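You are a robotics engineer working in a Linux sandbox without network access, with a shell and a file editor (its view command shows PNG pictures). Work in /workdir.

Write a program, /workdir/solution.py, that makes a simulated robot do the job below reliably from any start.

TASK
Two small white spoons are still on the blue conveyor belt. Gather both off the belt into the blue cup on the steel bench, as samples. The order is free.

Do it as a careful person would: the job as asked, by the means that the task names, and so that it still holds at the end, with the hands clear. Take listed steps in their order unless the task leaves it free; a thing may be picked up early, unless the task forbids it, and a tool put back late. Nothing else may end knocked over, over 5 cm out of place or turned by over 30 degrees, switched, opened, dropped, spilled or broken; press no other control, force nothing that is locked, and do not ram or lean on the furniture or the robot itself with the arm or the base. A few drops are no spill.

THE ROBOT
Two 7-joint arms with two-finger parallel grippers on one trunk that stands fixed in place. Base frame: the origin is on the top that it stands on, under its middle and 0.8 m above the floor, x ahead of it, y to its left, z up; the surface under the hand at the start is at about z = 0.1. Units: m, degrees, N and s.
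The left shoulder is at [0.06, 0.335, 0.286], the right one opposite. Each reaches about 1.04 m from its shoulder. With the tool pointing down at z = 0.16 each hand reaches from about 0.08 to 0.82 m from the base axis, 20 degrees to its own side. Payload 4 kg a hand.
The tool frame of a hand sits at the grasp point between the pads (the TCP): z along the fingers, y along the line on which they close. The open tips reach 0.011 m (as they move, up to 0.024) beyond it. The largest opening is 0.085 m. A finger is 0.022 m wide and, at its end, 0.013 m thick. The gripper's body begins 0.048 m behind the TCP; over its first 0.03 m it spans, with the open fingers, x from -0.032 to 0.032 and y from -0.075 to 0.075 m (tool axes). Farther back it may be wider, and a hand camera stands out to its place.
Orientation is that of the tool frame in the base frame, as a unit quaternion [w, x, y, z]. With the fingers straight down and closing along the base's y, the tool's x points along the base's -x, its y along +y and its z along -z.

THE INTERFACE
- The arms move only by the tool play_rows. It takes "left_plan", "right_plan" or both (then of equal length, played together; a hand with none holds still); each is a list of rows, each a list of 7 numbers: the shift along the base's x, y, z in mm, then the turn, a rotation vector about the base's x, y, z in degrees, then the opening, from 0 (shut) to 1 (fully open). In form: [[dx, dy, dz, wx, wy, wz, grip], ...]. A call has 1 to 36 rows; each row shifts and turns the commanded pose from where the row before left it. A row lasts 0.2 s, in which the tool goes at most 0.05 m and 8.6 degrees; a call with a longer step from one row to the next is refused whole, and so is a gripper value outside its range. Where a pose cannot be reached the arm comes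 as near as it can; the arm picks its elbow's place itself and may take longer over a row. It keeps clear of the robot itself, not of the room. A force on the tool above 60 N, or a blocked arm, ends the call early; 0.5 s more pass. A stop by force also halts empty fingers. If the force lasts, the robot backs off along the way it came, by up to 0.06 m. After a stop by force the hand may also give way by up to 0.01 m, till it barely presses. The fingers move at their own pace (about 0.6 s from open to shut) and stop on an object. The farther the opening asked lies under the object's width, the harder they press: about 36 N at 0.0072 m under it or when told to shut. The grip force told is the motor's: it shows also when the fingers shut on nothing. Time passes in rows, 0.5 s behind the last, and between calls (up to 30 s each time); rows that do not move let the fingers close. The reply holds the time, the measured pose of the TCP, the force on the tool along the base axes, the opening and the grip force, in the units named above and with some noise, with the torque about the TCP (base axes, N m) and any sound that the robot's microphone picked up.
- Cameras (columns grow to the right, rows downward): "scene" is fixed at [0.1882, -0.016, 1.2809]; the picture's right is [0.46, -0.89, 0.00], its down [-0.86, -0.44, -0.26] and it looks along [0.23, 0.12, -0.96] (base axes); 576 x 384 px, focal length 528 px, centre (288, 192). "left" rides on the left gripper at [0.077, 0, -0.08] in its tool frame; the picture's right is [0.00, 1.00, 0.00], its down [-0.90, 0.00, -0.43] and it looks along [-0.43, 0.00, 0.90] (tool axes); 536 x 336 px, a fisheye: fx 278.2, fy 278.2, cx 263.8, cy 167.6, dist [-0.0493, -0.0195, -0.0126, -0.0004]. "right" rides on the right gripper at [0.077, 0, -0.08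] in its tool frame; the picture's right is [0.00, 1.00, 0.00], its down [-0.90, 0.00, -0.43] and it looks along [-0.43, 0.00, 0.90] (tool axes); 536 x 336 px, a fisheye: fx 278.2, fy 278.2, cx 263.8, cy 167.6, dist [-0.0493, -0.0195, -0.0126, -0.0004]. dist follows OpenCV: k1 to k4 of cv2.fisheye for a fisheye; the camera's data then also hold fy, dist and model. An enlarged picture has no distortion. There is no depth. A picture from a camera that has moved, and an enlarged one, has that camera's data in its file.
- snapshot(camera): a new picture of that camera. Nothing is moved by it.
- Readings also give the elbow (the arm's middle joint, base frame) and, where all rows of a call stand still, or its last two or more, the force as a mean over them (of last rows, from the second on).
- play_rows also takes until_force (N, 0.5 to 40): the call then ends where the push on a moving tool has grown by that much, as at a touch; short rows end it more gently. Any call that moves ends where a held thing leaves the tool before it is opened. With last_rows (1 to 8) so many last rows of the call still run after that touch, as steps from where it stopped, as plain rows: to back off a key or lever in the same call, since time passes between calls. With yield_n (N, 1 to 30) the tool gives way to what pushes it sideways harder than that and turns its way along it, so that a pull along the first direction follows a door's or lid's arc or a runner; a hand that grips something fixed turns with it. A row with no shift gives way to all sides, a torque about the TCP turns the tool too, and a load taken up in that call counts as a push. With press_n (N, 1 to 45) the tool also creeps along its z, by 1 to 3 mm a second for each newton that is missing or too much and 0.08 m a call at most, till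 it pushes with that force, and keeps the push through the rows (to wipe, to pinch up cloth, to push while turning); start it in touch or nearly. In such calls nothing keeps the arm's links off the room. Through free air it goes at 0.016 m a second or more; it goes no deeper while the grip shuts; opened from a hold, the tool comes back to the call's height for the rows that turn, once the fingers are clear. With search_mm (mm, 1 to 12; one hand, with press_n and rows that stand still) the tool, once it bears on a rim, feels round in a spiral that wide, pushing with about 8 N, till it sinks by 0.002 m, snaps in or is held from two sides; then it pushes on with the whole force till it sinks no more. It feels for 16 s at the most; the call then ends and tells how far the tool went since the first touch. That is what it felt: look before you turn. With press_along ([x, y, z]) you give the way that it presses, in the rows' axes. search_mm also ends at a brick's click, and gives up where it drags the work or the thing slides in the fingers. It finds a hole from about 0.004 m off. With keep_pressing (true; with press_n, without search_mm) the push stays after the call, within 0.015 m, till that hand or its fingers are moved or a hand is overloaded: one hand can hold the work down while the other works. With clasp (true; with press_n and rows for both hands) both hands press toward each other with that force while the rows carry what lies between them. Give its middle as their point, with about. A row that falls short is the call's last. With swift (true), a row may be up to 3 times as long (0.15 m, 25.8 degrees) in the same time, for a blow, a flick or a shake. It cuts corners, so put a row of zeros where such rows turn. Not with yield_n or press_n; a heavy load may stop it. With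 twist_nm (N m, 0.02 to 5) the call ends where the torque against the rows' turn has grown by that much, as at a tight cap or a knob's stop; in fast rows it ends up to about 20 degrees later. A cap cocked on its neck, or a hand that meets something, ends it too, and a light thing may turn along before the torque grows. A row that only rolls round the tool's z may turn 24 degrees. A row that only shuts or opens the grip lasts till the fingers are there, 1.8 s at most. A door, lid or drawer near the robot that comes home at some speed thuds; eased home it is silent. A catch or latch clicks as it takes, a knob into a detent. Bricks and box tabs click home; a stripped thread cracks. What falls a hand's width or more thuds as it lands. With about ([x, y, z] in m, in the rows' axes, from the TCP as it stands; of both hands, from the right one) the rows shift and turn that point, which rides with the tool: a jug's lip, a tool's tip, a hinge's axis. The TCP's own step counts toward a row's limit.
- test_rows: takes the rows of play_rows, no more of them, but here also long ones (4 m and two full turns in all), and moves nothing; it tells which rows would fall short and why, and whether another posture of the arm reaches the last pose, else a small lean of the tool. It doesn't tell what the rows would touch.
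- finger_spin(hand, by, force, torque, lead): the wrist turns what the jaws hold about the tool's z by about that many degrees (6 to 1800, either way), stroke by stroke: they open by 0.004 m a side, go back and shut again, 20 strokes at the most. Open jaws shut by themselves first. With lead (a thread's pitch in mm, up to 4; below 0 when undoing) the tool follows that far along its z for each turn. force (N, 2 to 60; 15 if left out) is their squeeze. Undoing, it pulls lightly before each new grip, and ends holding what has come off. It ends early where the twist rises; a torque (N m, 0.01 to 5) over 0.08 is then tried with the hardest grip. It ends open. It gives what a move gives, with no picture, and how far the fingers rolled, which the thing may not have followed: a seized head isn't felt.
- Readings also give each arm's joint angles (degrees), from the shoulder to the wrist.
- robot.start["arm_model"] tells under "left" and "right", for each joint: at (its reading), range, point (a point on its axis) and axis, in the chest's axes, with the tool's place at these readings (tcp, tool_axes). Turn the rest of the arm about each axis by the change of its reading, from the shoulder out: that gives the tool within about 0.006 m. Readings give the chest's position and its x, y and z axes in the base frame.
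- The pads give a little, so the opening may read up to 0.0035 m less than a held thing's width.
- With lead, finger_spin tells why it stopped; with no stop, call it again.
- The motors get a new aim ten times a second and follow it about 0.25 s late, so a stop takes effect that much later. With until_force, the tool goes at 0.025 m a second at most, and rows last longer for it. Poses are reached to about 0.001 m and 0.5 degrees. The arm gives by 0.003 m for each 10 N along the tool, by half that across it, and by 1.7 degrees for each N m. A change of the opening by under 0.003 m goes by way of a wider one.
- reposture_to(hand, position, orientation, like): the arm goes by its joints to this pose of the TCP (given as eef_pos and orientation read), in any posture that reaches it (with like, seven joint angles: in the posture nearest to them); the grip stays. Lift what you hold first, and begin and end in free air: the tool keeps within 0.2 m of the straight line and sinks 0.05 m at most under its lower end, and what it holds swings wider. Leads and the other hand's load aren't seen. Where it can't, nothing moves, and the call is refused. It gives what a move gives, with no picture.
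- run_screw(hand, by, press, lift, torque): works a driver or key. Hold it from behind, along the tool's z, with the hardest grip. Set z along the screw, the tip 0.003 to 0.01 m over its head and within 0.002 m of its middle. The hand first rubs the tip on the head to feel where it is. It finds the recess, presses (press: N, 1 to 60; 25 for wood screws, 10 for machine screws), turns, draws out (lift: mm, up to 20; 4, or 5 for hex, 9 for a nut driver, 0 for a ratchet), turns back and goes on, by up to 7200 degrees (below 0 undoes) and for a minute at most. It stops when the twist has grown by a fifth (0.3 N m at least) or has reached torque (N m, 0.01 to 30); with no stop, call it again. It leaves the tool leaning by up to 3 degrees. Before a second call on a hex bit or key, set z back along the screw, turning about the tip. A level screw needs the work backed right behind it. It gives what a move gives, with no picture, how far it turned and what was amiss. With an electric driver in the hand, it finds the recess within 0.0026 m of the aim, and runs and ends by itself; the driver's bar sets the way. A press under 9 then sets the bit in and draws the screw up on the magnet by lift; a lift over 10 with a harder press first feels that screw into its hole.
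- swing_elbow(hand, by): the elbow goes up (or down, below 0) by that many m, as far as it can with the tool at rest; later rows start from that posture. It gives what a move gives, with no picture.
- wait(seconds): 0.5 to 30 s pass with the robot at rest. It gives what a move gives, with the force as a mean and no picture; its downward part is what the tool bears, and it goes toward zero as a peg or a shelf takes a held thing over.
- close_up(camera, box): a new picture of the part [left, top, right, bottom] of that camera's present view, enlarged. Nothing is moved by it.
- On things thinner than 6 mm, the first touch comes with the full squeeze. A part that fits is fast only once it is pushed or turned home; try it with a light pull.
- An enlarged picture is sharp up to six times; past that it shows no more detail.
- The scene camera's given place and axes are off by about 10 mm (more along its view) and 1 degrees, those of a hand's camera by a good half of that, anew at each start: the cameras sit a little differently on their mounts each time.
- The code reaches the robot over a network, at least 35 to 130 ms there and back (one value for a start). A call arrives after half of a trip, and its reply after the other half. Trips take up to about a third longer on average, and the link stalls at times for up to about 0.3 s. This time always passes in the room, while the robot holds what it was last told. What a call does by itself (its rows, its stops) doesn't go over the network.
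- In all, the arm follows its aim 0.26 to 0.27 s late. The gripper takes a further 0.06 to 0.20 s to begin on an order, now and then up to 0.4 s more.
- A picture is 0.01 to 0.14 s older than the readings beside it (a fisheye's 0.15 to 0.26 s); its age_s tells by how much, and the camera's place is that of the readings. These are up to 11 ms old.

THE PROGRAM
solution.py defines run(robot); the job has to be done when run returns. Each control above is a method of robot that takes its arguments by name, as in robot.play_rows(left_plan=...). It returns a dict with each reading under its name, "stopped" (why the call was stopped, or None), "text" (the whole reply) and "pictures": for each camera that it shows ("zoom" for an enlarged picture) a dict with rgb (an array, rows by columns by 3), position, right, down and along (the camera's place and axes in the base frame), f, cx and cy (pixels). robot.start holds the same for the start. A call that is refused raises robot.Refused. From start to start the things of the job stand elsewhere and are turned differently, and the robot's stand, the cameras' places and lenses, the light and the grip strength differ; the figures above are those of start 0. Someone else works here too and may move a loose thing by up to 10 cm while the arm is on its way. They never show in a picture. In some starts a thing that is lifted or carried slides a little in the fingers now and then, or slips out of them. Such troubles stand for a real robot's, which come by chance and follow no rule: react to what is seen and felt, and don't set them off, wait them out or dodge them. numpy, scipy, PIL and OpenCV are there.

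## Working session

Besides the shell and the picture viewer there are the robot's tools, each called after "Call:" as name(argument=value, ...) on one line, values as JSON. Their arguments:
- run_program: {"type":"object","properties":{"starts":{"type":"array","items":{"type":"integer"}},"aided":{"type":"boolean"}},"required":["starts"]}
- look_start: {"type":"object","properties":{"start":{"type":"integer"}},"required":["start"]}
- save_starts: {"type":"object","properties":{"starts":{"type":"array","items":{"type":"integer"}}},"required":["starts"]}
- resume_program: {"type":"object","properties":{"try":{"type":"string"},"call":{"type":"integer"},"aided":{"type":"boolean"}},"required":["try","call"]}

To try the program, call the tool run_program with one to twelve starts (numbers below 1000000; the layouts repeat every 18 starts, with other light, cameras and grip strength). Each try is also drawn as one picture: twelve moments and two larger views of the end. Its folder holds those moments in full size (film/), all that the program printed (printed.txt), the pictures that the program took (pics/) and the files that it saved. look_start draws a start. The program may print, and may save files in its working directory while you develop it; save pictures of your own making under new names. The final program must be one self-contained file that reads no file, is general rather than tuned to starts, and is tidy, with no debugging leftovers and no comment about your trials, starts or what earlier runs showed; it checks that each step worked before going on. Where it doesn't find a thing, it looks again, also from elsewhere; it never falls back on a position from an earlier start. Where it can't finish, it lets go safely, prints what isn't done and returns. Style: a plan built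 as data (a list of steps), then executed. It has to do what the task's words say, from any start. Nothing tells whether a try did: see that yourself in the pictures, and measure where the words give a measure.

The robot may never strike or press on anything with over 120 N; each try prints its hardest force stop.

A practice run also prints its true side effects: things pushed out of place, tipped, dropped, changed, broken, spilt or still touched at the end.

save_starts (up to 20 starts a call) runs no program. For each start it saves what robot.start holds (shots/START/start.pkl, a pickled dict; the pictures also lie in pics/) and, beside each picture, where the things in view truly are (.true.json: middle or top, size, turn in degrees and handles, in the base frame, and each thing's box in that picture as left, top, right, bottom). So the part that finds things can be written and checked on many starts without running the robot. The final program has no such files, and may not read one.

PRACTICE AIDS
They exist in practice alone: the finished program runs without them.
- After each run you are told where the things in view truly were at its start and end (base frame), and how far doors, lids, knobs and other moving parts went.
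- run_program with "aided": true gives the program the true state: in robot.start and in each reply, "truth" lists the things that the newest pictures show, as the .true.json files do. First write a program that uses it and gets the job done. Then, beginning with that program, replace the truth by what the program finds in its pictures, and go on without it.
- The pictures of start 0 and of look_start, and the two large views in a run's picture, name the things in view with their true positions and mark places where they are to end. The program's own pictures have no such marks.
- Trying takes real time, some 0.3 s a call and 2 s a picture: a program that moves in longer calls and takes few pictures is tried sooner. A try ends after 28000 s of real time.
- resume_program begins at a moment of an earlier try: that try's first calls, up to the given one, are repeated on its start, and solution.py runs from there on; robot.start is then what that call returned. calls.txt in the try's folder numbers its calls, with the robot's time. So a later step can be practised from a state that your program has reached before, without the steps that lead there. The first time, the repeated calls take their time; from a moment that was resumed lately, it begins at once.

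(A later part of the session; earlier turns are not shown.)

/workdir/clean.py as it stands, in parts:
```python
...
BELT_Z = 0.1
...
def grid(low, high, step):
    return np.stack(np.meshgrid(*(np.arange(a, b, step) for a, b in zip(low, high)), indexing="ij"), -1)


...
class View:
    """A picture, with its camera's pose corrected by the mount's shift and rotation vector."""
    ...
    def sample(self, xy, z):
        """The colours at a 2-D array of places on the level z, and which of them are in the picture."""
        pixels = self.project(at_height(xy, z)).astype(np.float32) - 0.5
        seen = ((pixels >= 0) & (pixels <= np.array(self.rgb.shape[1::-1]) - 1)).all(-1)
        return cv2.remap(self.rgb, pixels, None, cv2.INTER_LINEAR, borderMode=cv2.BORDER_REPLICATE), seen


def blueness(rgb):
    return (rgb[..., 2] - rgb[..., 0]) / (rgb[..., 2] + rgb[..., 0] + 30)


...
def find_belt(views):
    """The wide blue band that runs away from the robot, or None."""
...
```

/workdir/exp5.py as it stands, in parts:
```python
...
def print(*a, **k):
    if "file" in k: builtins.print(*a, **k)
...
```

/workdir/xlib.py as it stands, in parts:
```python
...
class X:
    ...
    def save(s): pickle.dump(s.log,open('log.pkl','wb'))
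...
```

Call:
run_program(starts=[136,141,132,143,142,140,130,129])

```text
start 136: the program ran to its end; ended at 251 s after 156 calls; force stops 0; side effects: none; picture: runs/024_start136/film.png
truly, at the start (base frame, m): plastic spoon middle [0.538, -0.038, 0.103], turned 22.0 degrees; sample cup middle [0.139, 0.217, 0.028], turned 28.0 degrees; plastic spoon middle [0.538, -0.117, 0.103], turned -26.0 degrees; pressure knob middle [0.5, 0.484, 0.232], turned to 180.0 degrees (shut 0.0, open 180.0); air shut-off valve middle [0.5, 0.55, 0.231], turned to 90.0 degrees (shut 0.0, open 90.0); encoder arm middle [0.331, 0.081, 0.129], turned to -0.0 degrees (shut 0.0, open 100.0); tub lid middle [0.3, 0.355, 0.056], turned -90.0 degrees; batch tub middle [0.3, 0.355, 0.029], turned -90.0 degrees; measuring wheel middle [0.315, 0.044, 0.132], turned to -0.0 degrees (shut 0.0, open 360.0); condensate cup middle [0.5, 0.489, 0.035], turned -90.0 degrees; valve cable middle [0.733, 0.33, 0.088]; air hose middle [0.771, 0.325, 0.151]; catch tray middle [0.254, -0.121, 0.025], turned -90.0 degrees; sensor cable middle [0.811, 0.264, 0.125]; sensor cable middle [0.642, -0.453, 0.14]; scorched spoon middle [0.329, -0.395, 0.007], turned -93.0 degrees
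truly, at the end (base frame, m): plastic spoon middle [0.134, 0.215, 0.007], turned 96.0 degrees; sample cup middle [0.139, 0.217, 0.028], turned 28.0 degrees; plastic spoon middle [0.152, 0.217, 0.007], turned 84.0 degrees; scorched spoon middle [0.329, -0.395, 0.007], turned -93.0 degrees; air shut-off valve middle [0.5, 0.55, 0.231], turned to 90.0 degrees (shut 0.0, open 90.0); main switch middle [0.321, -0.555, 0.082], turned to 90.0 degrees (shut 0.0, open 90.0); inspection dish middle [0.295, -0.425, 0.008], turned -90.0 degrees; speed dial middle [0.245, -0.555, 0.083], turned to 0.0 degrees (shut 0.0, open 120.0); scorched spoon middle [0.264, -0.456, 0.007], turned 86.0 degrees; pressure knob middle [0.5, 0.484, 0.232], turned to 180.0 degrees (shut 0.0, open 180.0); spray bottle trigger middle [0.518, 0.734, 0.225], turned to -0.0 degrees (shut 0.0, open 20.0); scrap cup middle [0.175, -0.435, 0.028], turned -90.0 degrees; start button middle [0.172, -0.555, 0.074], slid to -0.0 (shut 0.0, open 0.004); sensor cable middle [0.642, -0.453, 0.14]; direction switch middle [0.245, -0.625, 0.083], turned to 0.0 degrees (shut 0.0, open 60.0); catch tray middle [0.254, -0.121, 0.025], turned -90.0 degrees
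truly, parts that move: pressure knob turns from 0 (shut) to 180 (open) degrees: 180 at the start, 180 to 180 on the way, 180 at the end; air shut-off valve turns from 0 (shut) to 90 (open) degrees: 90 at the start, 90 to 90 on the way, 90 at the end; encoder arm turns from 0 (shut) to 100 (open) degrees: -0 at the start, -0 to -0 on the way, -0 at the end; measuring wheel turns from 0 (shut) to 360 (open) degrees: -0 at the start, -0 to -0 on the way, -0 at the end; spray bottle trigger turns from 0 (shut) to 20 (open) degrees: -0 at the start, -0 to -0 on the way, -0 at the end; front pusher slides from 0 (shut) to 60 (open) mm: 0 at the start, 0 to 0 on the way, 0 at the end; tare key slides from 0 (shut) to 2 (open) mm: -0 at the start, -0 to -0 on the way, -0 at the end; main switch turns from 0 (shut) to 90 (open) degrees: 90 at the start, 90 to 90 on the way, 90 at the end
put spoon 1 in the cup: the spoon is no longer where it was
put spoon 2 in the cup: the spoon slipped out of the fingers
put spoon 2 in the cup: the spoon slipped out of the fingers
Both spoons are in the cup and the belt is clear.

start 141: the program ran to its end; ended at 130 s after 88 calls; force stops 0; side effects: none; picture: runs/024_start141/film.png
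truly, at the start (base frame, m): plastic spoon middle [0.538, 0.012, 0.103], turned 22.0 degrees; sample cup middle [0.176, 0.249, 0.028], turned -112.0 degrees; plastic spoon middle [0.569, -0.055, 0.103], turned -80.0 degrees; encoder arm middle [0.331, 0.132, 0.129], turned to -0.0 degrees (shut 0.0, open 100.0); measuring wheel middle [0.315, 0.094, 0.132], turned to -0.0 degrees (shut 0.0, open 360.0); pressure knob middle [0.5, 0.534, 0.232], turned to 180.0 degrees (shut 0.0, open 180.0); tub lid middle [0.3, 0.405, 0.056], turned -90.0 degrees; catch tray middle [0.254, -0.071, 0.025], turned -90.0 degrees; sensor cable middle [0.642, -0.403, 0.14]; air shut-off valve middle [0.5, 0.6, 0.231], turned to 90.0 degrees (shut 0.0, open 90.0); scorched spoon middle [0.329, -0.345, 0.007], turned -93.0 degrees; batch tub middle [0.3, 0.405, 0.029], turned -90.0 degrees; inspection dish middle [0.295, -0.375, 0.008], turned -90.0 degrees; scorched spoon middle [0.264, -0.406, 0.007], turned 86.0 degrees
truly, at the end (base frame, m): plastic spoon middle [0.172, 0.255, 0.013], turned -69.0 degrees; sample cup middle [0.176, 0.249, 0.028], turned -112.0 degrees; plastic spoon middle [0.17, 0.247, 0.008], turned -171.0 degrees; air shut-off valve middle [0.5, 0.6, 0.231], turned to 90.0 degrees (shut 0.0, open 90.0); scorched spoon middle [0.329, -0.345, 0.007], turned -93.0 degrees; main switch middle [0.321, -0.505, 0.082], turned to 90.0 degrees (shut 0.0, open 90.0); pressure knob middle [0.5, 0.534, 0.232], turned to 180.0 degrees (shut 0.0, open 180.0); inspection dish middle [0.295, -0.375, 0.008], turned -90.0 degrees; speed dial middle [0.245, -0.505, 0.083], turned to 0.0 degrees (shut 0.0, open 120.0); scorched spoon middle [0.264, -0.406, 0.007], turned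 86.0 degrees; scrap cup middle [0.175, -0.385, 0.028], turned -90.0 degrees; spray bottle trigger middle [0.517, 0.784, 0.225], turned to -0.0 degrees (shut 0.0, open 20.0); direction switch middle [0.245, -0.575, 0.083], turned to 0.0 degrees (shut 0.0, open 60.0); sensor cable middle [0.642, -0.403, 0.14]; catch tray middle [0.254, -0.071, 0.025], turned -90.0 degrees; stop button middle [0.172, -0.575, 0.074], slid to -0.0 (shut 0.0, open 0.004)
truly, parts that move: encoder arm turns from 0 (shut) to 100 (open) degrees: -0 at the start, -0 to -0 on the way, -0 at the end; measuring wheel turns from 0 (shut) to 360 (open) degrees: -0 at the start, -0 to -0 on the way, -0 at the end; pressure knob turns from 0 (shut) to 180 (open) degrees: 180 at the start, 180 to 180 on the way, 180 at the end; air shut-off valve turns from 0 (shut) to 90 (open) degrees: 90 at the start, 90 to 90 on the way, 90 at the end; spray bottle trigger turns from 0 (shut) to 20 (open) degrees: -0 at the start, -0 to -0 on the way, -0 at the end; tare key slides from 0 (shut) to 2 (open) mm: -0 at the start, -0 to -0 on the way, -0 at the end; front pusher slides from 0 (shut) to 60 (open) mm: 0 at the start, 0 to 0 on the way, 0 at the end; main switch turns from 0 (shut) to 90 (open) degrees: 90 at the start, 90 to 90 on the way, 90 at the end
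Both spoons are in the cup and the belt is clear.

start 132: the program ran to its end; ended at 542 s after 350 calls; force stops 0; side effects: none; picture: runs/024_start132/film.png
truly, at the start (base frame, m): plastic spoon middle [0.538, -0.038, 0.103], turned 22.0 degrees; sample cup middle [0.049, 0.209, 0.028], turned -163.0 degrees; plastic spoon middle [0.501, -0.252, 0.103], turned -67.0 degrees; encoder arm middle [0.331, 0.081, 0.129], turned to -0.0 degrees (shut 0.0, open 100.0); measuring wheel middle [0.315, 0.044, 0.132], turned to -0.0 degrees (shut 0.0, open 360.0); pressure knob middle [0.5, 0.484, 0.232], turned to 180.0 degrees (shut 0.0, open 180.0); tub lid middle [0.3, 0.355, 0.056], turned -90.0 degrees; batch tub middle [0.3, 0.355, 0.029], turned -90.0 degrees; catch tray middle [0.254, -0.121, 0.025], turned -90.0 degrees; sensor cable middle [0.642, -0.453, 0.14]; air hose middle [0.771, 0.325, 0.151]; valve cable middle [0.733, 0.33, 0.088]; scorched spoon middle [0.329, -0.395, 0.007], turned -93.0 degrees; air shut-off valve middle [0.5, 0.55, 0.231], turned to 90.0 degrees (shut 0.0, open 90.0); sensor cable middle [0.811, 0.264, 0.125]; front pusher middle [0.8, 0.218, 0.072], slid to 0.0 (shut 0.0, open 0.06)
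truly, at the end (base frame, m): plastic spoon middle [0.302, 0.09, 0.003], turned -84.0 degrees; sample cup middle [0.049, 0.209, 0.028], turned -163.0 degrees; plastic spoon middle [0.049, 0.208, 0.007], turned 60.0 degrees; air shut-off valve middle [0.5, 0.55, 0.231], turned to 90.0 degrees (shut 0.0, open 90.0); pressure knob middle [0.5, 0.484, 0.232], turned to 180.0 degrees (shut 0.0, open 180.0); spray bottle trigger middle [0.518, 0.734, 0.225], turned to -0.0 degrees (shut 0.0, open 20.0); measuring wheel middle [0.315, 0.044, 0.132], turned to -0.0 degrees (shut 0.0, open 360.0); encoder arm middle [0.331, 0.081, 0.129], turned to -0.0 degrees (shut 0.0, open 100.0); tub lid middle [0.3, 0.355, 0.056], turned -90.0 degrees; pre-inked stamp middle [0.29, 0.7, 0.038], turned -90.0 degrees; spray bottle middle [0.53, 0.7, 0.135], turned -70.0 degrees; tare key middle [0.162, 0.457, 0.036], slid to -0.0 (shut 0.0, open 0.002); marker pen middle [0.34, 0.62, 0.009], turned -10.0 degrees; batch tub middle [0.3, 0.355, 0.029], turned -90.0 degrees; sponge middle [0.4, 0.7, 0.016]; bench scale middle [0.23, 0.5, 0.021], turned -90.0 degrees
truly, parts that move: encoder arm turns from 0 (shut) to 100 (open) degrees: -0 at the start, -0 to -0 on the way, -0 at the end; measuring wheel turns from 0 (shut) to 360 (open) degrees: -0 at the start, -0 to -0 on the way, -0 at the end; pressure knob turns from 0 (shut) to 180 (open) degrees: 180 at the start, 180 to 180 on the way, 180 at the end; air shut-off valve turns from 0 (shut) to 90 (open) degrees: 90 at the start, 90 to 90 on the way, 90 at the end; front pusher slides from 0 (shut) to 60 (open) mm: 0 at the start, 0 to 0 on the way, 0 at the end; spray bottle trigger turns from 0 (shut) to 20 (open) degrees: -0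 at the start, -0 to -0 on the way, -0 at the end; tare key slides from 0 (shut) to 2 (open) mm: -0 at the start, -0 to -0 on the way, -0 at the end; main switch turns from 0 (shut) to 90 (open) degrees: 90 at the start, 90 to 90 on the way, 90 at the end
put spoon 1 in the cup: the spoon slipped out of the fingers
put spoon 2 in the cup: the spoon slipped out of the fingers
put spoon 2 in the cup: no spoon was found outside the cup
put spoon 2 in the cup: no spoon was found outside the cup
put spoon 2 in the cup: no spoon was found outside the cup
put spoon 2 in the cup: no spoon was found outside the cup
put spoon 2 in the cup: no spoon that the hand can get at was found
Not done: put spoon 2 in the cup; see that no spoon is left on the belt

start 143: the program ran to its end; ended at 79 s after 41 calls; force stops 0; side effects: none; picture: runs/024_start143/film.png
truly, at the start (base frame, m): plastic spoon middle [0.538, -0.038, 0.103], turned 22.0 degrees; sample cup middle [0.098, 0.189, 0.028], turned -168.0 degrees; plastic spoon middle [0.412, -0.097, 0.103], turned 144.0 degrees; encoder arm middle [0.331, 0.081, 0.129], turned to -0.0 degrees (shut 0.0, open 100.0); measuring wheel middle [0.315, 0.044, 0.132], turned to -0.0 degrees (shut 0.0, open 360.0); pressure knob middle [0.5, 0.484, 0.232], turned to 180.0 degrees (shut 0.0, open 180.0); tub lid middle [0.3, 0.355, 0.056], turned -90.0 degrees; catch tray middle [0.254, -0.121, 0.025], turned -90.0 degrees; batch tub middle [0.3, 0.355, 0.029], turned -90.0 degrees; air shut-off valve middle [0.5, 0.55, 0.231], turned to 90.0 degrees (shut 0.0, open 90.0); sensor cable middle [0.642, -0.453, 0.14]; scorched spoon middle [0.329, -0.395, 0.007], turned -93.0 degrees; air hose middle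 [0.771, 0.325, 0.151]; valve cable middle [0.733, 0.33, 0.088]; condensate cup middle [0.5, 0.489, 0.035], turned -90.0 degrees; inspection dish middle [0.295, -0.425, 0.008], turned -90.0 degrees
truly, at the end (base frame, m): plastic spoon middle [0.538, -0.038, 0.103], turned 22.0 degrees; sample cup middle [0.098, 0.189, 0.028], turned -168.0 degrees; plastic spoon middle [0.412, -0.097, 0.103], turned 144.0 degrees; air shut-off valve middle [0.5, 0.55, 0.231], turned to 90.0 degrees (shut 0.0, open 90.0); pressure knob middle [0.5, 0.484, 0.232], turned to 180.0 degrees (shut 0.0, open 180.0); spray bottle trigger middle [0.518, 0.734, 0.225], turned to -0.0 degrees (shut 0.0, open 20.0); measuring wheel middle [0.315, 0.044, 0.132], turned to -0.0 degrees (shut 0.0, open 360.0); encoder arm middle [0.331, 0.081, 0.129], turned to -0.0 degrees (shut 0.0, open 100.0); sensor cable middle [0.642, -0.453, 0.14]; catch tray middle [0.254, -0.121, 0.025], turned -90.0 degrees; pre-inked stamp middle [0.29, 0.7, 0.038], turned -90.0 degrees; spray bottle middle [0.53, 0.7, 0.135], turned -70.0 degrees; marker pen middle [0.34, 0.62, 0.009], turned -10.0 degrees; sponge middle [0.4, 0.7, 0.016]; bench scale middle [0.23, 0.5, 0.021], turned -90.0 degrees; batch card middle [0.18, 0.675, 0.001], turned -86.0 degrees
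truly, parts that move: encoder arm turns from 0 (shut) to 100 (open) degrees: -0 at the start, -0 to -0 on the way, -0 at the end; measuring wheel turns from 0 (shut) to 360 (open) degrees: -0 at the start, -0 to -0 on the way, -0 at the end; pressure knob turns from 0 (shut) to 180 (open) degrees: 180 at the start, 180 to 180 on the way, 180 at the end; air shut-off valve turns from 0 (shut) to 90 (open) degrees: 90 at the start, 90 to 90 on the way, 90 at the end; spray bottle trigger turns from 0 (shut) to 20 (open) degrees: -0 at the start, -0 to -0 on the way, -0 at the end; front pusher slides from 0 (shut) to 60 (open) mm: 0 at the start, 0 to 0 on the way, 0 at the end
Not done: survey the belt; find the cup; put spoon 1 in the cup; put spoon 2 in the cup; see that no spoon is left on the belt

start 142: the program ran to its end; ended at 135 s after 98 calls; force stops 0; side effects: none; picture: runs/024_start142/film.png
truly, at the start (base frame, m): plastic spoon middle [0.538, 0.012, 0.103], turned 22.0 degrees; sample cup middle [0.188, 0.242, 0.028], turned -67.0 degrees; plastic spoon middle [0.548, -0.098, 0.103], turned -29.0 degrees; pressure knob middle [0.5, 0.534, 0.232], turned to 180.0 degrees (shut 0.0, open 180.0); air shut-off valve middle [0.5, 0.6, 0.231], turned to 90.0 degrees (shut 0.0, open 90.0); measuring wheel middle [0.315, 0.094, 0.132], turned to -0.0 degrees (shut 0.0, open 360.0); air hose middle [0.771, 0.375, 0.151]; encoder arm middle [0.331, 0.131, 0.129], turned to -0.0 degrees (shut 0.0, open 100.0); valve cable middle [0.733, 0.38, 0.088]; catch tray middle [0.254, -0.071, 0.025], turned -90.0 degrees; tub lid middle [0.3, 0.405, 0.056], turned -90.0 degrees; condensate cup middle [0.5, 0.539, 0.035], turned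 -90.0 degrees; sensor cable middle [0.811, 0.314, 0.125]; sensor cable middle [0.642, -0.403, 0.14]; scorched spoon middle [0.329, -0.345, 0.007], turned -93.0 degrees; air hose middle [0.798, 0.514, 0.145]
truly, at the end (base frame, m): plastic spoon middle [0.196, 0.241, 0.007], turned -17.0 degrees; sample cup middle [0.188, 0.242, 0.028], turned -67.0 degrees; plastic spoon middle [0.179, 0.229, 0.007], turned -39.0 degrees; air shut-off valve middle [0.5, 0.6, 0.231], turned to 90.0 degrees (shut 0.0, open 90.0); pressure knob middle [0.5, 0.534, 0.232], turned to 180.0 degrees (shut 0.0, open 180.0); measuring wheel middle [0.315, 0.094, 0.132], turned to -0.0 degrees (shut 0.0, open 360.0); spray bottle trigger middle [0.518, 0.784, 0.225], turned to -0.0 degrees (shut 0.0, open 20.0); encoder arm middle [0.331, 0.131, 0.129], turned to -0.0 degrees (shut 0.0, open 100.0); sensor cable middle [0.642, -0.403, 0.14]; catch tray middle [0.254, -0.071, 0.025], turned -90.0 degrees; bench scale middle [0.23, 0.55, 0.021], turned -90.0 degrees; pre-inked stamp middle [0.29, 0.75, 0.038], turned -90.0 degrees; marker pen middle [0.34, 0.67, 0.009], turned -10.0 degrees; spray bottle middle [0.53, 0.75, 0.135], turned -70.0 degrees; tub lid middle [0.3, 0.405, 0.056], turned -90.0 degrees; tare key middle [0.162, 0.507, 0.036], slid to -0.0 (shut 0.0, open 0.002)
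truly, parts that move: pressure knob turns from 0 (shut) to 180 (open) degrees: 180 at the start, 180 to 180 on the way, 180 at the end; air shut-off valve turns from 0 (shut) to 90 (open) degrees: 90 at the start, 90 to 90 on the way, 90 at the end; measuring wheel turns from 0 (shut) to 360 (open) degrees: -0 at the start, -0 to -0 on the way, -0 at the end; encoder arm turns from 0 (shut) to 100 (open) degrees: -0 at the start, -0 to -0 on the way, -0 at the end; spray bottle trigger turns from 0 (shut) to 20 (open) degrees: -0 at the start, -0 to -0 on the way, -0 at the end; front pusher slides from 0 (shut) to 60 (open) mm: 0 at the start, 0 to 0 on the way, 0 at the end; tare key slides from 0 (shut) to 2 (open) mm: -0 at the start, -0 to -0 on the way, -0 at the end
put spoon 1 in the cup: the spoon is no longer where it was
Both spoons are in the cup and the belt is clear.

start 140: the program ran to its end; ended at 178 s after 142 calls; force stops 0; side effects: none; picture: runs/024_start140/film.png
truly, at the start (base frame, m): plastic spoon middle [0.538, 0.012, 0.103], turned 22.0 degrees; sample cup middle [0.041, 0.16, 0.028], turned -104.0 degrees; plastic spoon middle [0.62, -0.154, 0.103], turned -47.0 degrees; encoder arm middle [0.331, 0.131, 0.129], turned to -0.0 degrees (shut 0.0, open 100.0); measuring wheel middle [0.315, 0.094, 0.132], turned to -0.0 degrees (shut 0.0, open 360.0); pressure knob middle [0.5, 0.534, 0.232], turned to 180.0 degrees (shut 0.0, open 180.0); catch tray middle [0.254, -0.071, 0.025], turned -90.0 degrees; scorched spoon middle [0.329, -0.345, 0.007], turned -93.0 degrees; tub lid middle [0.3, 0.405, 0.056], turned -90.0 degrees; air hose middle [0.771, 0.375, 0.151]; sensor cable middle [0.642, -0.403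, 0.14]; valve cable middle [0.733, 0.38, 0.088]; air shut-off valve middle [0.5, 0.6, 0.231], turned to 90.0 degrees (shut 0.0, open 90.0); batch tub middle [0.3, 0.405, 0.029], turned -90.0 degrees; inspection dish middle [0.295, -0.375, 0.008], turned -90.0 degrees; sensor cable middle [0.811, 0.314, 0.125]
truly, at the end (base frame, m): plastic spoon middle [0.046, 0.162, 0.014], turned -43.0 degrees; sample cup middle [0.041, 0.16, 0.028], turned -104.0 degrees; plastic spoon middle [0.041, 0.155, 0.007], turned -120.0 degrees; air shut-off valve middle [0.5, 0.6, 0.231], turned to 90.0 degrees (shut 0.0, open 90.0); pressure knob middle [0.5, 0.534, 0.232], turned to 180.0 degrees (shut 0.0, open 180.0); measuring wheel middle [0.315, 0.094, 0.132], turned to -0.0 degrees (shut 0.0, open 360.0); encoder arm middle [0.331, 0.131, 0.129], turned to -0.0 degrees (shut 0.0, open 100.0); sensor cable middle [0.642, -0.403, 0.14]; catch tray middle [0.254, -0.071, 0.025], turned -90.0 degrees; bench scale middle [0.23, 0.55, 0.021], turned -90.0 degrees; pre-inked stamp middle [0.29, 0.75, 0.038], turned -90.0 degrees; marker pen middle [0.34, 0.67, 0.009], turned -10.0 degrees; spray bottle middle [0.53, 0.75, 0.135], turned -70.0 degrees; tub lid middle [0.3, 0.405, 0.056], turned -90.0 degrees; tare key middle [0.162, 0.507, 0.036], slid to -0.0 (shut 0.0, open 0.002); sponge middle [0.4, 0.75, 0.016]
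truly, parts that move: encoder arm turns from 0 (shut) to 100 (open) degrees: -0 at the start, -0 to -0 on the way, -0 at the end; measuring wheel turns from 0 (shut) to 360 (open) degrees: -0 at the start, -0 to -0 on the way, -0 at the end; pressure knob turns from 0 (shut) to 180 (open) degrees: 180 at the start, 180 to 180 on the way, 180 at the end; air shut-off valve turns from 0 (shut) to 90 (open) degrees: 90 at the start, 90 to 90 on the way, 90 at the end; spray bottle trigger turns from 0 (shut) to 20 (open) degrees: -0 at the start, -0 to -0 on the way, -0 at the end; main switch turns from 0 (shut) to 90 (open) degrees: 90 at the start, 90 to 90 on the way, 90 at the end; tare key slides from 0 (shut) to 2 (open) mm: -0 at the start, -0 to -0 on the way, -0 at the end; front pusher slides from 0 (shut) to 60 (open) mm: 0 at the start, 0 to 0 on the way, 0 at the end
put spoon 1 in the cup: the spoon slipped out of the fingers
put spoon 2 in the cup: the spoon slipped out of the fingers
Both spoons are in the cup and the belt is clear.

start 130: the program ran to its end; ended at 175 s after 110 calls; force stops 0; side effects: none; picture: runs/024_start130/film.png
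truly, at the start (base frame, m): plastic spoon middle [0.538, -0.038, 0.103], turned 22.0 degrees; sample cup middle [0.139, 0.196, 0.028], turned 78.0 degrees; plastic spoon middle [0.511, -0.168, 0.103], turned 79.0 degrees; encoder arm middle [0.331, 0.082, 0.129], turned to -0.0 degrees (shut 0.0, open 100.0); measuring wheel middle [0.315, 0.044, 0.132], turned to -0.0 degrees (shut 0.0, open 360.0); pressure knob middle [0.5, 0.484, 0.232], turned to 180.0 degrees (shut 0.0, open 180.0); tub lid middle [0.3, 0.355, 0.056], turned -90.0 degrees; batch tub middle [0.3, 0.355, 0.029], turned -90.0 degrees; catch tray middle [0.254, -0.121, 0.025], turned -90.0 degrees; air shut-off valve middle [0.5, 0.55, 0.231], turned to 90.0 degrees (shut 0.0, open 90.0); sensor cable middle [0.642, -0.453, 0.14]; air hose middle [0.771, 0.325, 0.151]; valve cable middle [0.733, 0.33, 0.088]; scorched spoon middle [0.329, -0.395, 0.007], turned -93.0 degrees
truly, at the end (base frame, m): plastic spoon middle [0.141, 0.195, 0.012], turned -30.0 degrees; sample cup middle [0.139, 0.196, 0.028], turned 78.0 degrees; plastic spoon middle [0.13, 0.204, 0.007], turned 72.0 degrees; air shut-off valve middle [0.5, 0.55, 0.231], turned to 90.0 degrees (shut 0.0, open 90.0); pressure knob middle [0.5, 0.484, 0.232], turned to 180.0 degrees (shut 0.0, open 180.0); spray bottle trigger middle [0.517, 0.734, 0.225], turned to -0.0 degrees (shut 0.0, open 20.0); measuring wheel middle [0.315, 0.044, 0.132], turned to -0.0 degrees (shut 0.0, open 360.0); encoder arm middle [0.331, 0.082, 0.129], turned to -0.0 degrees (shut 0.0, open 100.0); catch tray middle [0.254, -0.121, 0.025], turned -90.0 degrees; sensor cable middle [0.642, -0.453, 0.14]; pre-inked stamp middle [0.29, 0.7, 0.038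], turned -90.0 degrees; spray bottle middle [0.53, 0.7, 0.135], turned -70.0 degrees; marker pen middle [0.34, 0.62, 0.009], turned -10.0 degrees; sponge middle [0.4, 0.7, 0.016]; bench scale middle [0.23, 0.5, 0.021], turned -90.0 degrees; batch card middle [0.18, 0.675, 0.001], turned -86.0 degrees
truly, parts that move: encoder arm turns from 0 (shut) to 100 (open) degrees: -0 at the start, -0 to -0 on the way, -0 at the end; measuring wheel turns from 0 (shut) to 360 (open) degrees: -0 at the start, -0 to -0 on the way, -0 at the end; pressure knob turns from 0 (shut) to 180 (open) degrees: 180 at the start, 180 to 180 on the way, 180 at the end; air shut-off valve turns from 0 (shut) to 90 (open) degrees: 90 at the start, 90 to 90 on the way, 90 at the end; spray bottle trigger turns from 0 (shut) to 20 (open) degrees: -0 at the start, -0 to -0 on the way, -0 at the end; main switch turns from 0 (shut) to 90 (open) degrees: 90 at the start, 90 to 90 on the way, 90 at the end; speed dial turns from 0 (shut) to 120 (open) degrees: 0 at the start, 0 to 0 on the way, 0 at the end; front pusher slides from 0 (shut) to 60 (open) mm: 0 at the start, 0 to 0 on the way, 0 at the end
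put spoon 2 in the cup: the spoon is no longer where it was
Both spoons are in the cup and the belt is clear.

start 129: the program ran to its end; ended at 165 s after 111 calls; force stops 0; side effects: none; picture: runs/024_start129/film.png
truly, at the start (base frame, m): plastic spoon middle [0.588, -0.038, 0.103], turned 22.0 degrees; sample cup middle [0.167, 0.193, 0.028], turned -158.0 degrees; plastic spoon middle [0.675, -0.197, 0.103], turned -46.0 degrees; encoder arm middle [0.381, 0.081, 0.129], turned to -0.0 degrees (shut 0.0, open 100.0); measuring wheel middle [0.365, 0.044, 0.132], turned to -0.0 degrees (shut 0.0, open 360.0); scorched spoon middle [0.379, -0.395, 0.007], turned -93.0 degrees; sensor cable middle [0.692, -0.453, 0.14]; catch tray middle [0.304, -0.121, 0.025], turned -90.0 degrees; inspection dish middle [0.345, -0.425, 0.008], turned -90.0 degrees; main switch middle [0.371, -0.555, 0.082], turned to 90.0 degrees (shut 0.0, open 90.0); scorched spoon middle [0.314, -0.456, 0.007], turned 86.0 degrees; tub lid middle [0.35, 0.355, 0.056], turned -90.0 degrees; speed dial middle [0.295, -0.555, 0.083], turned to 0.0 degrees (shut 0.0, open 120.0); scrap cup middle [0.225, -0.435, 0.028], turned -90.0 degrees; batch tub middle [0.35, 0.355, 0.029], turned -90.0 degrees; pressure knob middle [0.55, 0.484, 0.232], turned to 180.0 degrees (shut 0.0, open 180.0)
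truly, at the end (base frame, m): plastic spoon middle [0.174, 0.195, 0.007], turned -1.0 degrees; sample cup middle [0.167, 0.193, 0.028], turned -158.0 degrees; plastic spoon middle [0.158, 0.197, 0.014], turned -73.0 degrees; scorched spoon middle [0.379, -0.395, 0.007], turned -93.0 degrees; main switch middle [0.371, -0.555, 0.082], turned to 90.0 degrees (shut 0.0, open 90.0); inspection dish middle [0.345, -0.425, 0.008], turned -90.0 degrees; speed dial middle [0.295, -0.555, 0.083], turned to 0.0 degrees (shut 0.0, open 120.0); scorched spoon middle [0.314, -0.456, 0.007], turned 86.0 degrees; air shut-off valve middle [0.55, 0.55, 0.231], turned to 90.0 degrees (shut 0.0, open 90.0); scrap cup middle [0.225, -0.435, 0.028], turned -90.0 degrees; start button middle [0.222, -0.555, 0.074], slid to -0.0 (shut 0.0, open 0.004); pressure knob middle [0.55, 0.484, 0.232], turned to 180.0 degrees (shut 0.0, open 180.0); spray bottle trigger middle [0.568, 0.734, 0.225], turned to -0.0 degrees (shut 0.0, open 20.0); sensor cable middle [0.692, -0.453, 0.14]; direction switch middle [0.295, -0.625, 0.083], turned to 0.0 degrees (shut 0.0, open 60.0); catch tray middle [0.304, -0.121, 0.025], turned -90.0 degrees
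truly, parts that move: encoder arm turns from 0 (shut) to 100 (open) degrees: -0 at the start, -0 to -0 on the way, -0 at the end; measuring wheel turns from 0 (shut) to 360 (open) degrees: -0 at the start, -0 to -0 on the way, -0 at the end; main switch turns from 0 (shut) to 90 (open) degrees: 90 at the start, 90 to 90 on the way, 90 at the end; speed dial turns from 0 (shut) to 120 (open) degrees: 0 at the start, 0 to 0 on the way, 0 at the end; pressure knob turns from 0 (shut) to 180 (open) degrees: 180 at the start, 180 to 180 on the way, 180 at the end; air shut-off valve turns from 0 (shut) to 90 (open) degrees: 90 at the start, 90 to 90 on the way, 90 at the end; spray bottle trigger turns from 0 (shut) to 20 (open) degrees: -0 at the start, -0 to -0 on the way, -0 at the end; front pusher slides from 0 (shut) to 60 (open) mm: 0 at the start, 0 to 0 on the way, 0 at the end
put spoon 2 in the cup: the spoon slipped out of the fingers
Both spoons are in the cup and the belt is clear.
```

```bash
cd /workdir && ls runs/024_start143/pics/*.png | xargs -n1 basename | tr '\n' ' '; cat > t20.py <<'E'
import json, sys, glob
from PIL import Image
from clean import *
def load(p):
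    d = json.load(open(p + ".json")); d["rgb"] = np.array(Image.open(p + ".png").convert("RGB"))
    for k in ("position","right","down","along"): d[k] = np.array(d[k])
    return d
if __name__ == "__main__":
    ps = sorted(p[:-4] for p in glob.glob(sys.argv[1] + "/pics/*.png"))
    ds = [load(p) for p in ps]
    print(find_belt([View(d) for d in ds[:4]]))
    for i in range(4, len(ds), 3): print([p[-9:] for p in ps[i:i+3]], find_belt([View(d) for d in ds[i:i+3]]))
    ims = [cv2.resize(d["rgb"], (402, 252), interpolation=cv2.INTER_AREA) for d in ds[:12]]
    Image.fromarray(np.vstack([np.hstack(ims[i:i+4]) for i in (0, 4, 8)])).save("m.png")
E
python t20.py runs/024_start143
```

```text
000_left.png 000_right.png 000_scene.png 003_scene.png 007_right.png 012_right.png 017_right.png 023_right.png 028_right.png 033_right.png 039_right.png 044_right.png 049_right.png Belt(near=np.float64(0.2680000000000001), left=np.float64(0.07300000000000095), right=np.float64(-0.29099999999999937))
['007_right', '012_right', '017_right'] Belt(near=np.float64(0.40200000000000025), left=np.float64(0.05900000000000094), right=np.float64(-0.3009999999999994))
['023_right', '028_right', '033_right'] Belt(near=np.float64(0.28200000000000014), left=np.float64(0.06300000000000094), right=np.float64(-0.2989999999999994))
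['039_right', '044_right', '049_right'] Belt(near=np.float64(0.41400000000000026), left=np.float64(0.06100000000000094), right=np.float64(-0.3009999999999994))
```

View /workdir/m.png

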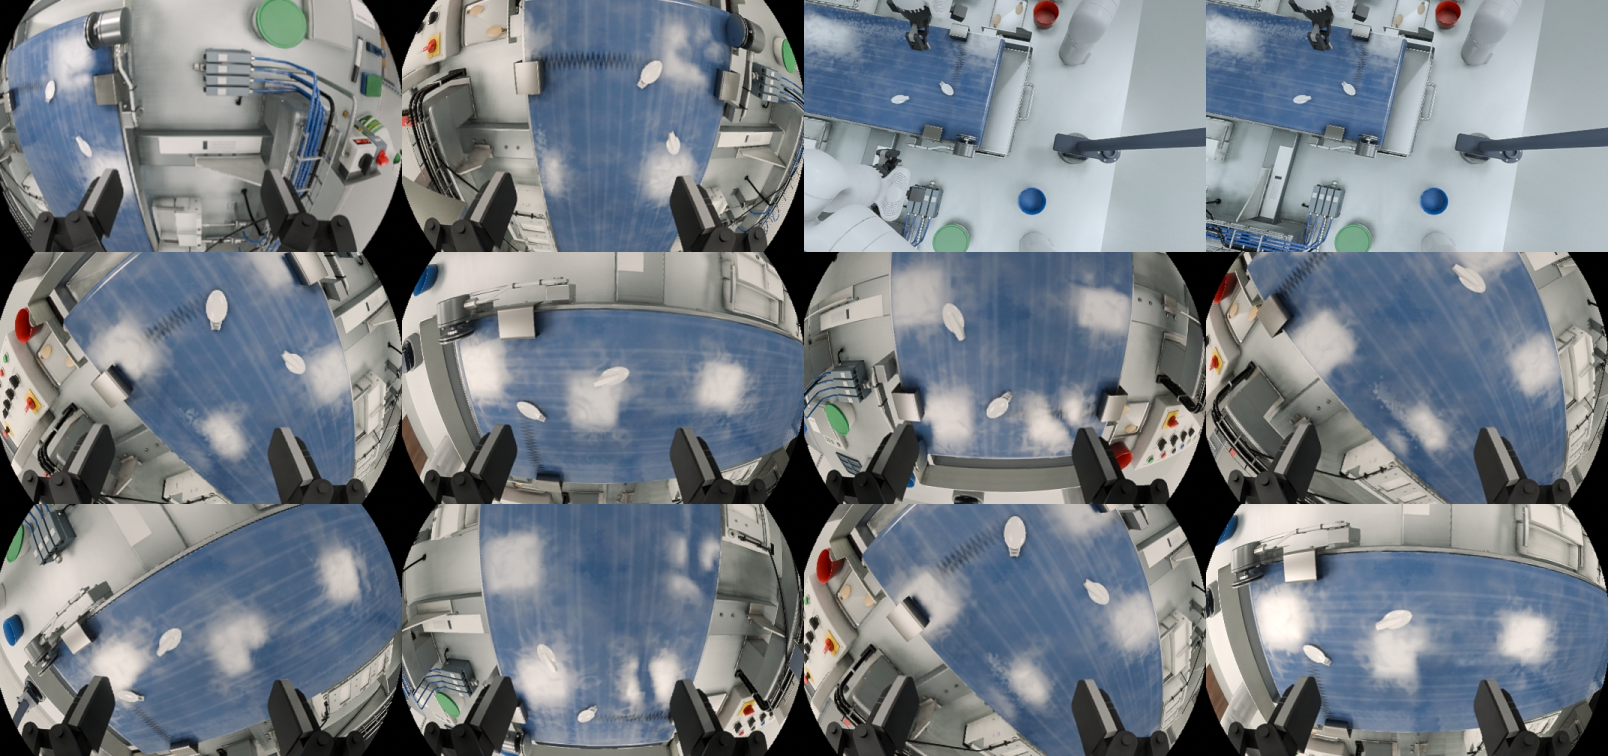

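```bash
cd /workdir && cat > t21.py <<'E'
import glob, os, re, pickle
from t20 import *
import matplotlib; matplotlib.use("Agg"); import matplotlib.pyplot as plt
WH = {0:(.315,.094),1:(.365,.044),2:(.315,.044),3:(.365,.044),4:(.315,.044),5:(.365,-.306),6:(.315,.044),7:(.365,-.306),8:(.365,-.306),9:(.365,.094),10:(.315,.044),11:(.315,.044),12:(.365,.044),13:(.365,-.306),14:(.315,.094),15:(.315,.094),16:(.315,.094),17:(.315,.044)}
sets = []
for r in sorted(glob.glob("runs/0*_start*")):
    if int(r[5:8]) < 8 or int(r[5:8]) in (21,22,23): continue
    ps = sorted((p[:-4] for p in glob.glob(r + "/pics/*.png")), key=lambda p: (int(os.path.basename(p).split("_")[0]), p))
    if len(ps) < 7: continue
    ds = [load(p) for p in ps[:7]]
    sets.append((r, WH[int(r.split("start")[1]) % 18], ds[:4], ds[4:7]))
pickle.dump(sets, open("beltsets.pkl", "wb"))
fig, ax = plt.subplots(2, 2, figsize=(16, 9))
for r, wh, a, b in sets:
    for k, ds in enumerate((a, b)):
        places = grid((wh[0] - 0.23, wh[1] - 0.33), (wh[0] + 0.55, wh[1] + 0.005), 0.002)
        blue, seen = np.zeros((2, *places.shape[:2]))
        for d in ds:
            rgb, shown = View(d).sample(places, BELT_Z); shown &= rgb.max(-1) > 70
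            blue += shown & (blueness(rgb) > 0.1); seen += shown
        x = places[:, 0, 0] - wh[0] + 0.029
        kw = dict(c="r", lw=2) if "143" in r else dict(c="k", lw=0.4)
        ax[k, 0].plot(x, blue.sum(1) / (seen.sum(1) + 1), **kw)
        ax[k, 1].plot(x, (blue > 0).sum(1) / ((seen > 0).sum(1) + 1), **kw)
for a in ax.ravel(): a.grid()
plt.tight_layout(); plt.savefig("m.png", dpi=80); print(len(sets))
E
python t21.py
```

```text
Traceback (most recent call last):
  File "/workdir/t21.py", line 3, in <module>
    import matplotlib; matplotlib.use("Agg"); import matplotlib.pyplot as plt
    ^^^^^^^^^^^^^^^^^
ModuleNotFoundError: No module named 'matplotlib'
```

View /workdir/m.png

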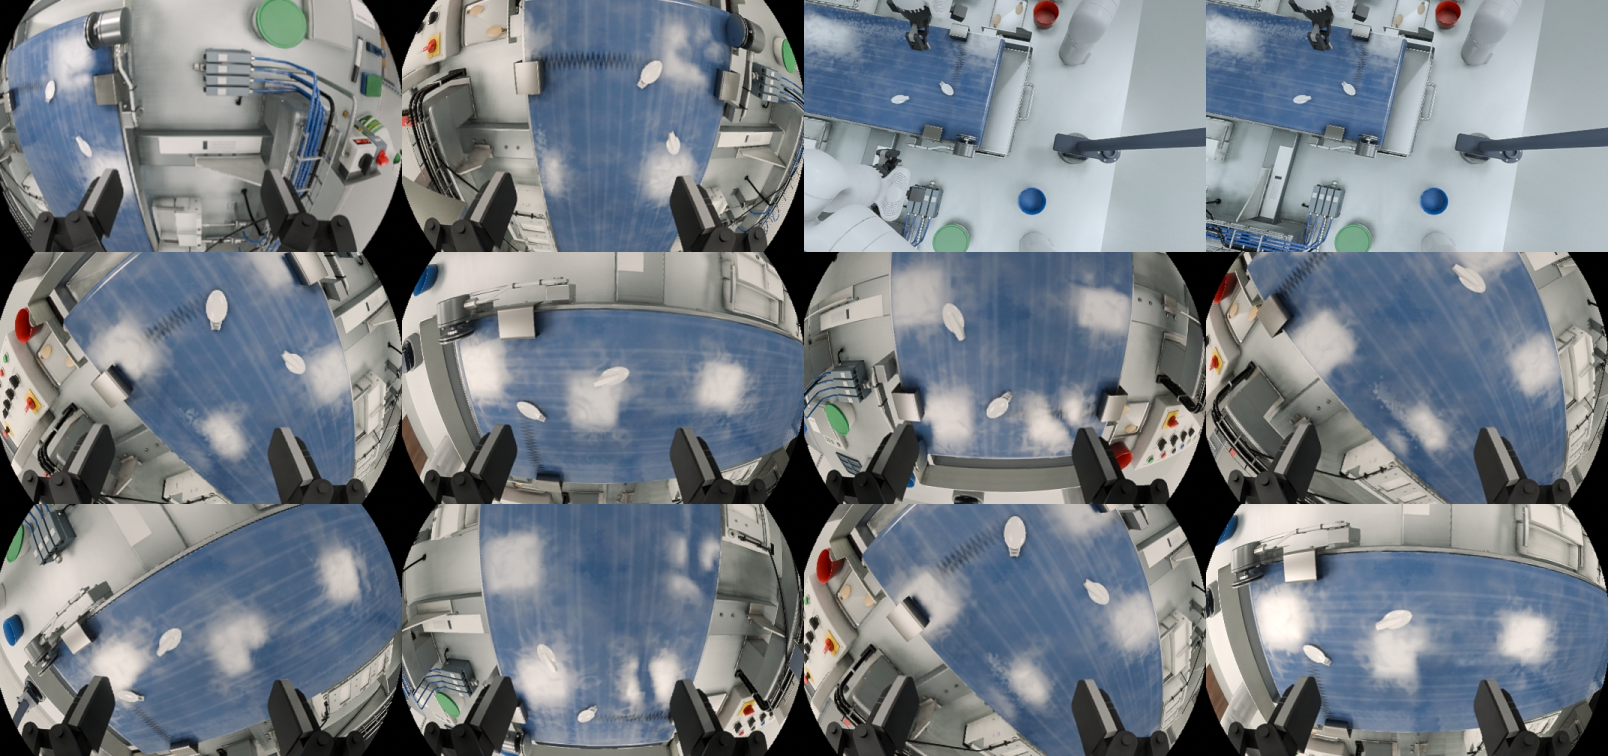

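```bash
cd /workdir && python - <<'E'
s=open('t21.py').read()
s=s.replace('import matplotlib; matplotlib.use("Agg"); import matplotlib.pyplot as plt\n','')
s=s.replace('fig, ax = plt.subplots(2, 2, figsize=(16, 9))','''im = np.full((800, 1600, 3), 255, np.uint8)
def plot(k, j, x, y, c):
    P = np.column_stack([j * 800 + (x + 0.2) * 1000, k * 400 + 390 - y * 370]).astype(np.int32)
    cv2.polylines(im, [P], False, c, 1, cv2.LINE_AA)
for k in (0, 1):
    for j in (0, 1):
        for g in np.arange(0, 1.01, 0.2): plot(k, j, np.array([-0.2, 0.58]), np.array([g, g]), (0, 200, 0))
        for g in np.arange(-0.2, 0.6, 0.1): plot(k, j, np.array([g, g]), np.array([0, 1]), (0, 200, 0))''')
s=s[:s.index('        kw = dict')]+'''        c = (255, 0, 0) if "143" in r else (90, 90, 90)
        plot(k, 0, x, blue.sum(1) / (seen.sum(1) + 1), c); plot(k, 1, x, (blue > 0).sum(1) / ((seen > 0).sum(1) + 1), c)
Image.fromarray(im).save("m.png"); print(len(sets))
'''
open('t21.py','w').write(s)
E
python t21.py
```

```text
56
```

View /workdir/m.png

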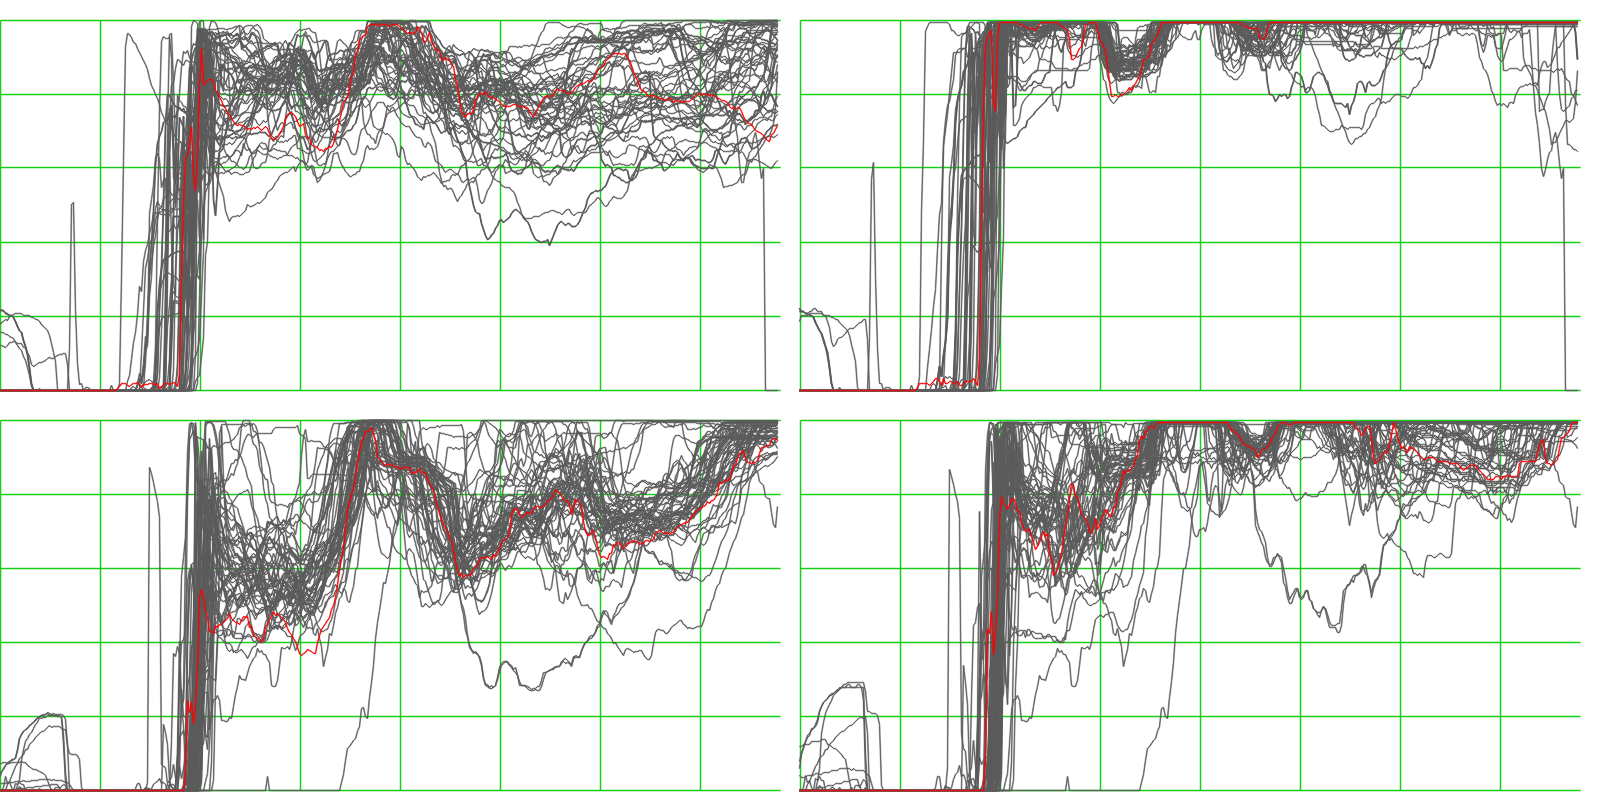

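```bash
cd /workdir && cat > t22.py <<'E'
import pickle
from t20 import *
sets = pickle.load(open("beltsets.pkl", "rb"))
def best_run(gains):
    sums = np.concatenate([[0], np.cumsum(gains)])
    last = (sums - np.minimum.accumulate(sums)).argmax()
    return sums[:last + 1].argmin(), last
def counts(views):
    places = grid((0.1, -1.0), (0.9, 0.8), 0.002)
    blue, seen = np.zeros((2, *places.shape[:2]))
    for view in views:
        rgb, shown = view.sample(places, BELT_Z)
        shown &= rgb.max(-1) > 70
        blue += shown & (blueness(rgb) > 0.1)
        seen += shown
    return places, blue, seen
def fb(places, blue, seen, ty, tx, union):
    step = 0.002
    if union: blue, seen = (blue > 0) * 1.0, (seen > 0) * 1.0
    ahead = places[:, 0, 0] > 0.5
    first, last = best_run(blue[ahead].sum(0) - ty * seen[ahead].sum(0) - 10)
    if not 0.2 < (last - first) * step < 0.5: return (np.nan,) * 3
    near = best_run(blue[:, first:last].sum(1) - tx * seen[:, first:last].sum(1) - 1)[0]
    return places[near, 0, 0], places[0, last - 1, 1] + step / 2, places[0, first, 1] - step / 2
res = {}
for r, wh, a, b in sets:
    for k, ds in enumerate((a, b)):
        if k and any(d.get("model") != "fisheye" for d in ds): continue
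        vs = [View(d) for d in ds]; c = counts(vs); ref = np.array([wh[0] - 0.029, wh[1] + 0.011, wh[1] - 0.337])
        res.setdefault((k, "old"), []).append((r, np.array(find_belt(vs) or [np.nan] * 3) - ref))
        for cfg in ((0.4, 0.35, 0), (0.4, 0.25, 0), (0.4, 0.3, 0), (0.5, 0.35, 1), (0.5, 0.45, 1)):
            res.setdefault((k, cfg), []).append((r, np.array(fb(*c, *cfg)) - ref))
np.set_printoptions(precision=1, suppress=True, linewidth=200)
for key in sorted(res, key=str):
    E = np.array([e for _, e in res[key]]) * 1000
    med = np.nanmedian(E, 0)
    print(key, len(E), "median", med, "mad", np.nanmedian(abs(E - med), 0), "min", np.nanmin(E, 0), "max", np.nanmax(E, 0), "nan", np.isnan(E[:, 0]).sum(), [r[5:] for (r, _), e in zip(res[key], E) if key[0] and not abs(e - med).max() < 22])
E
python t22.py
```

```text
(0, 'old') 56 median [-14.   6.   3.] mad [8. 6. 7.] min [ -78. -128.  -14.] max [ 8. 30. 32.] nan 2 []
(0, (0.4, 0.25, 0)) 56 median [-20.   6.   2.] mad [13.  6.  6.] min [-78. -24. -14.] max [ 6. 30. 28.] nan 0 []
(0, (0.4, 0.3, 0)) 56 median [-18.   6.   2.] mad [12.  6.  6.] min [-78. -24. -14.] max [ 6. 30. 28.] nan 0 []
(0, (0.4, 0.35, 0)) 56 median [-18.   6.   2.] mad [13.  6.  6.] min [-78. -24. -14.] max [ 8. 30. 28.] nan 0 []
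(0, (0.5, 0.35, 1)) 56 median [-28.   8.  -4.] mad [14.  6.  6.] min [-78.  -8. -20.] max [ 4. 30.  8.] nan 0 []
(0, (0.5, 0.45, 1)) 56 median [-25.   8.  -4.] mad [14.  6.  6.] min [-78.  -8. -20.] max [ 4. 30.  8.] nan 0 []
(1, 'old') 56 median [ 0.  2. -2.] mad [6. 4. 4.] min [ -20. -124.  -20.] max [172.  16.  12.] nan 0 ['008_start0', '010_start12', '013_start16', '014_start3', '016_start6', '018_start16', '024_start143']
(1, (0.4, 0.25, 0)) 56 median [-3.  2. -2.] mad [5. 4. 4.] min [ -28. -124.  -20.] max [170.  16.  12.] nan 0 ['008_start0', '010_start12', '013_start16', '014_start1', '014_start3', '016_start6', '018_start16']
(1, (0.4, 0.3, 0)) 56 median [-2.  2. -2.] mad [4. 4. 4.] min [ -26. -124.  -20.] max [172.  16.  12.] nan 0 ['008_start0', '010_start12', '013_start16', '014_start1', '014_start3', '016_start6', '018_start16']
(1, (0.4, 0.35, 0)) 56 median [-1.  2. -2.] mad [5. 4. 4.] min [ -20. -124.  -20.] max [172.  16.  12.] nan 0 ['008_start0', '010_start12', '013_start16', '014_start3', '016_start6', '018_start16']
(1, (0.5, 0.35, 1)) 56 median [-4.  4. -3.] mad [4. 4. 5.] min [ -28. -130.  -20.] max [174.  18.  12.] nan 0 ['008_start0', '010_start12', '014_start1', '014_start3', '016_start6']
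(1, (0.5, 0.45, 1)) 56 median [-3.  4. -3.] mad [5. 4. 5.] min [ -22. -130.  -20.] max [178.  18.  12.] nan 0 ['008_start0', '010_start12', '014_start3', '016_start6']
```

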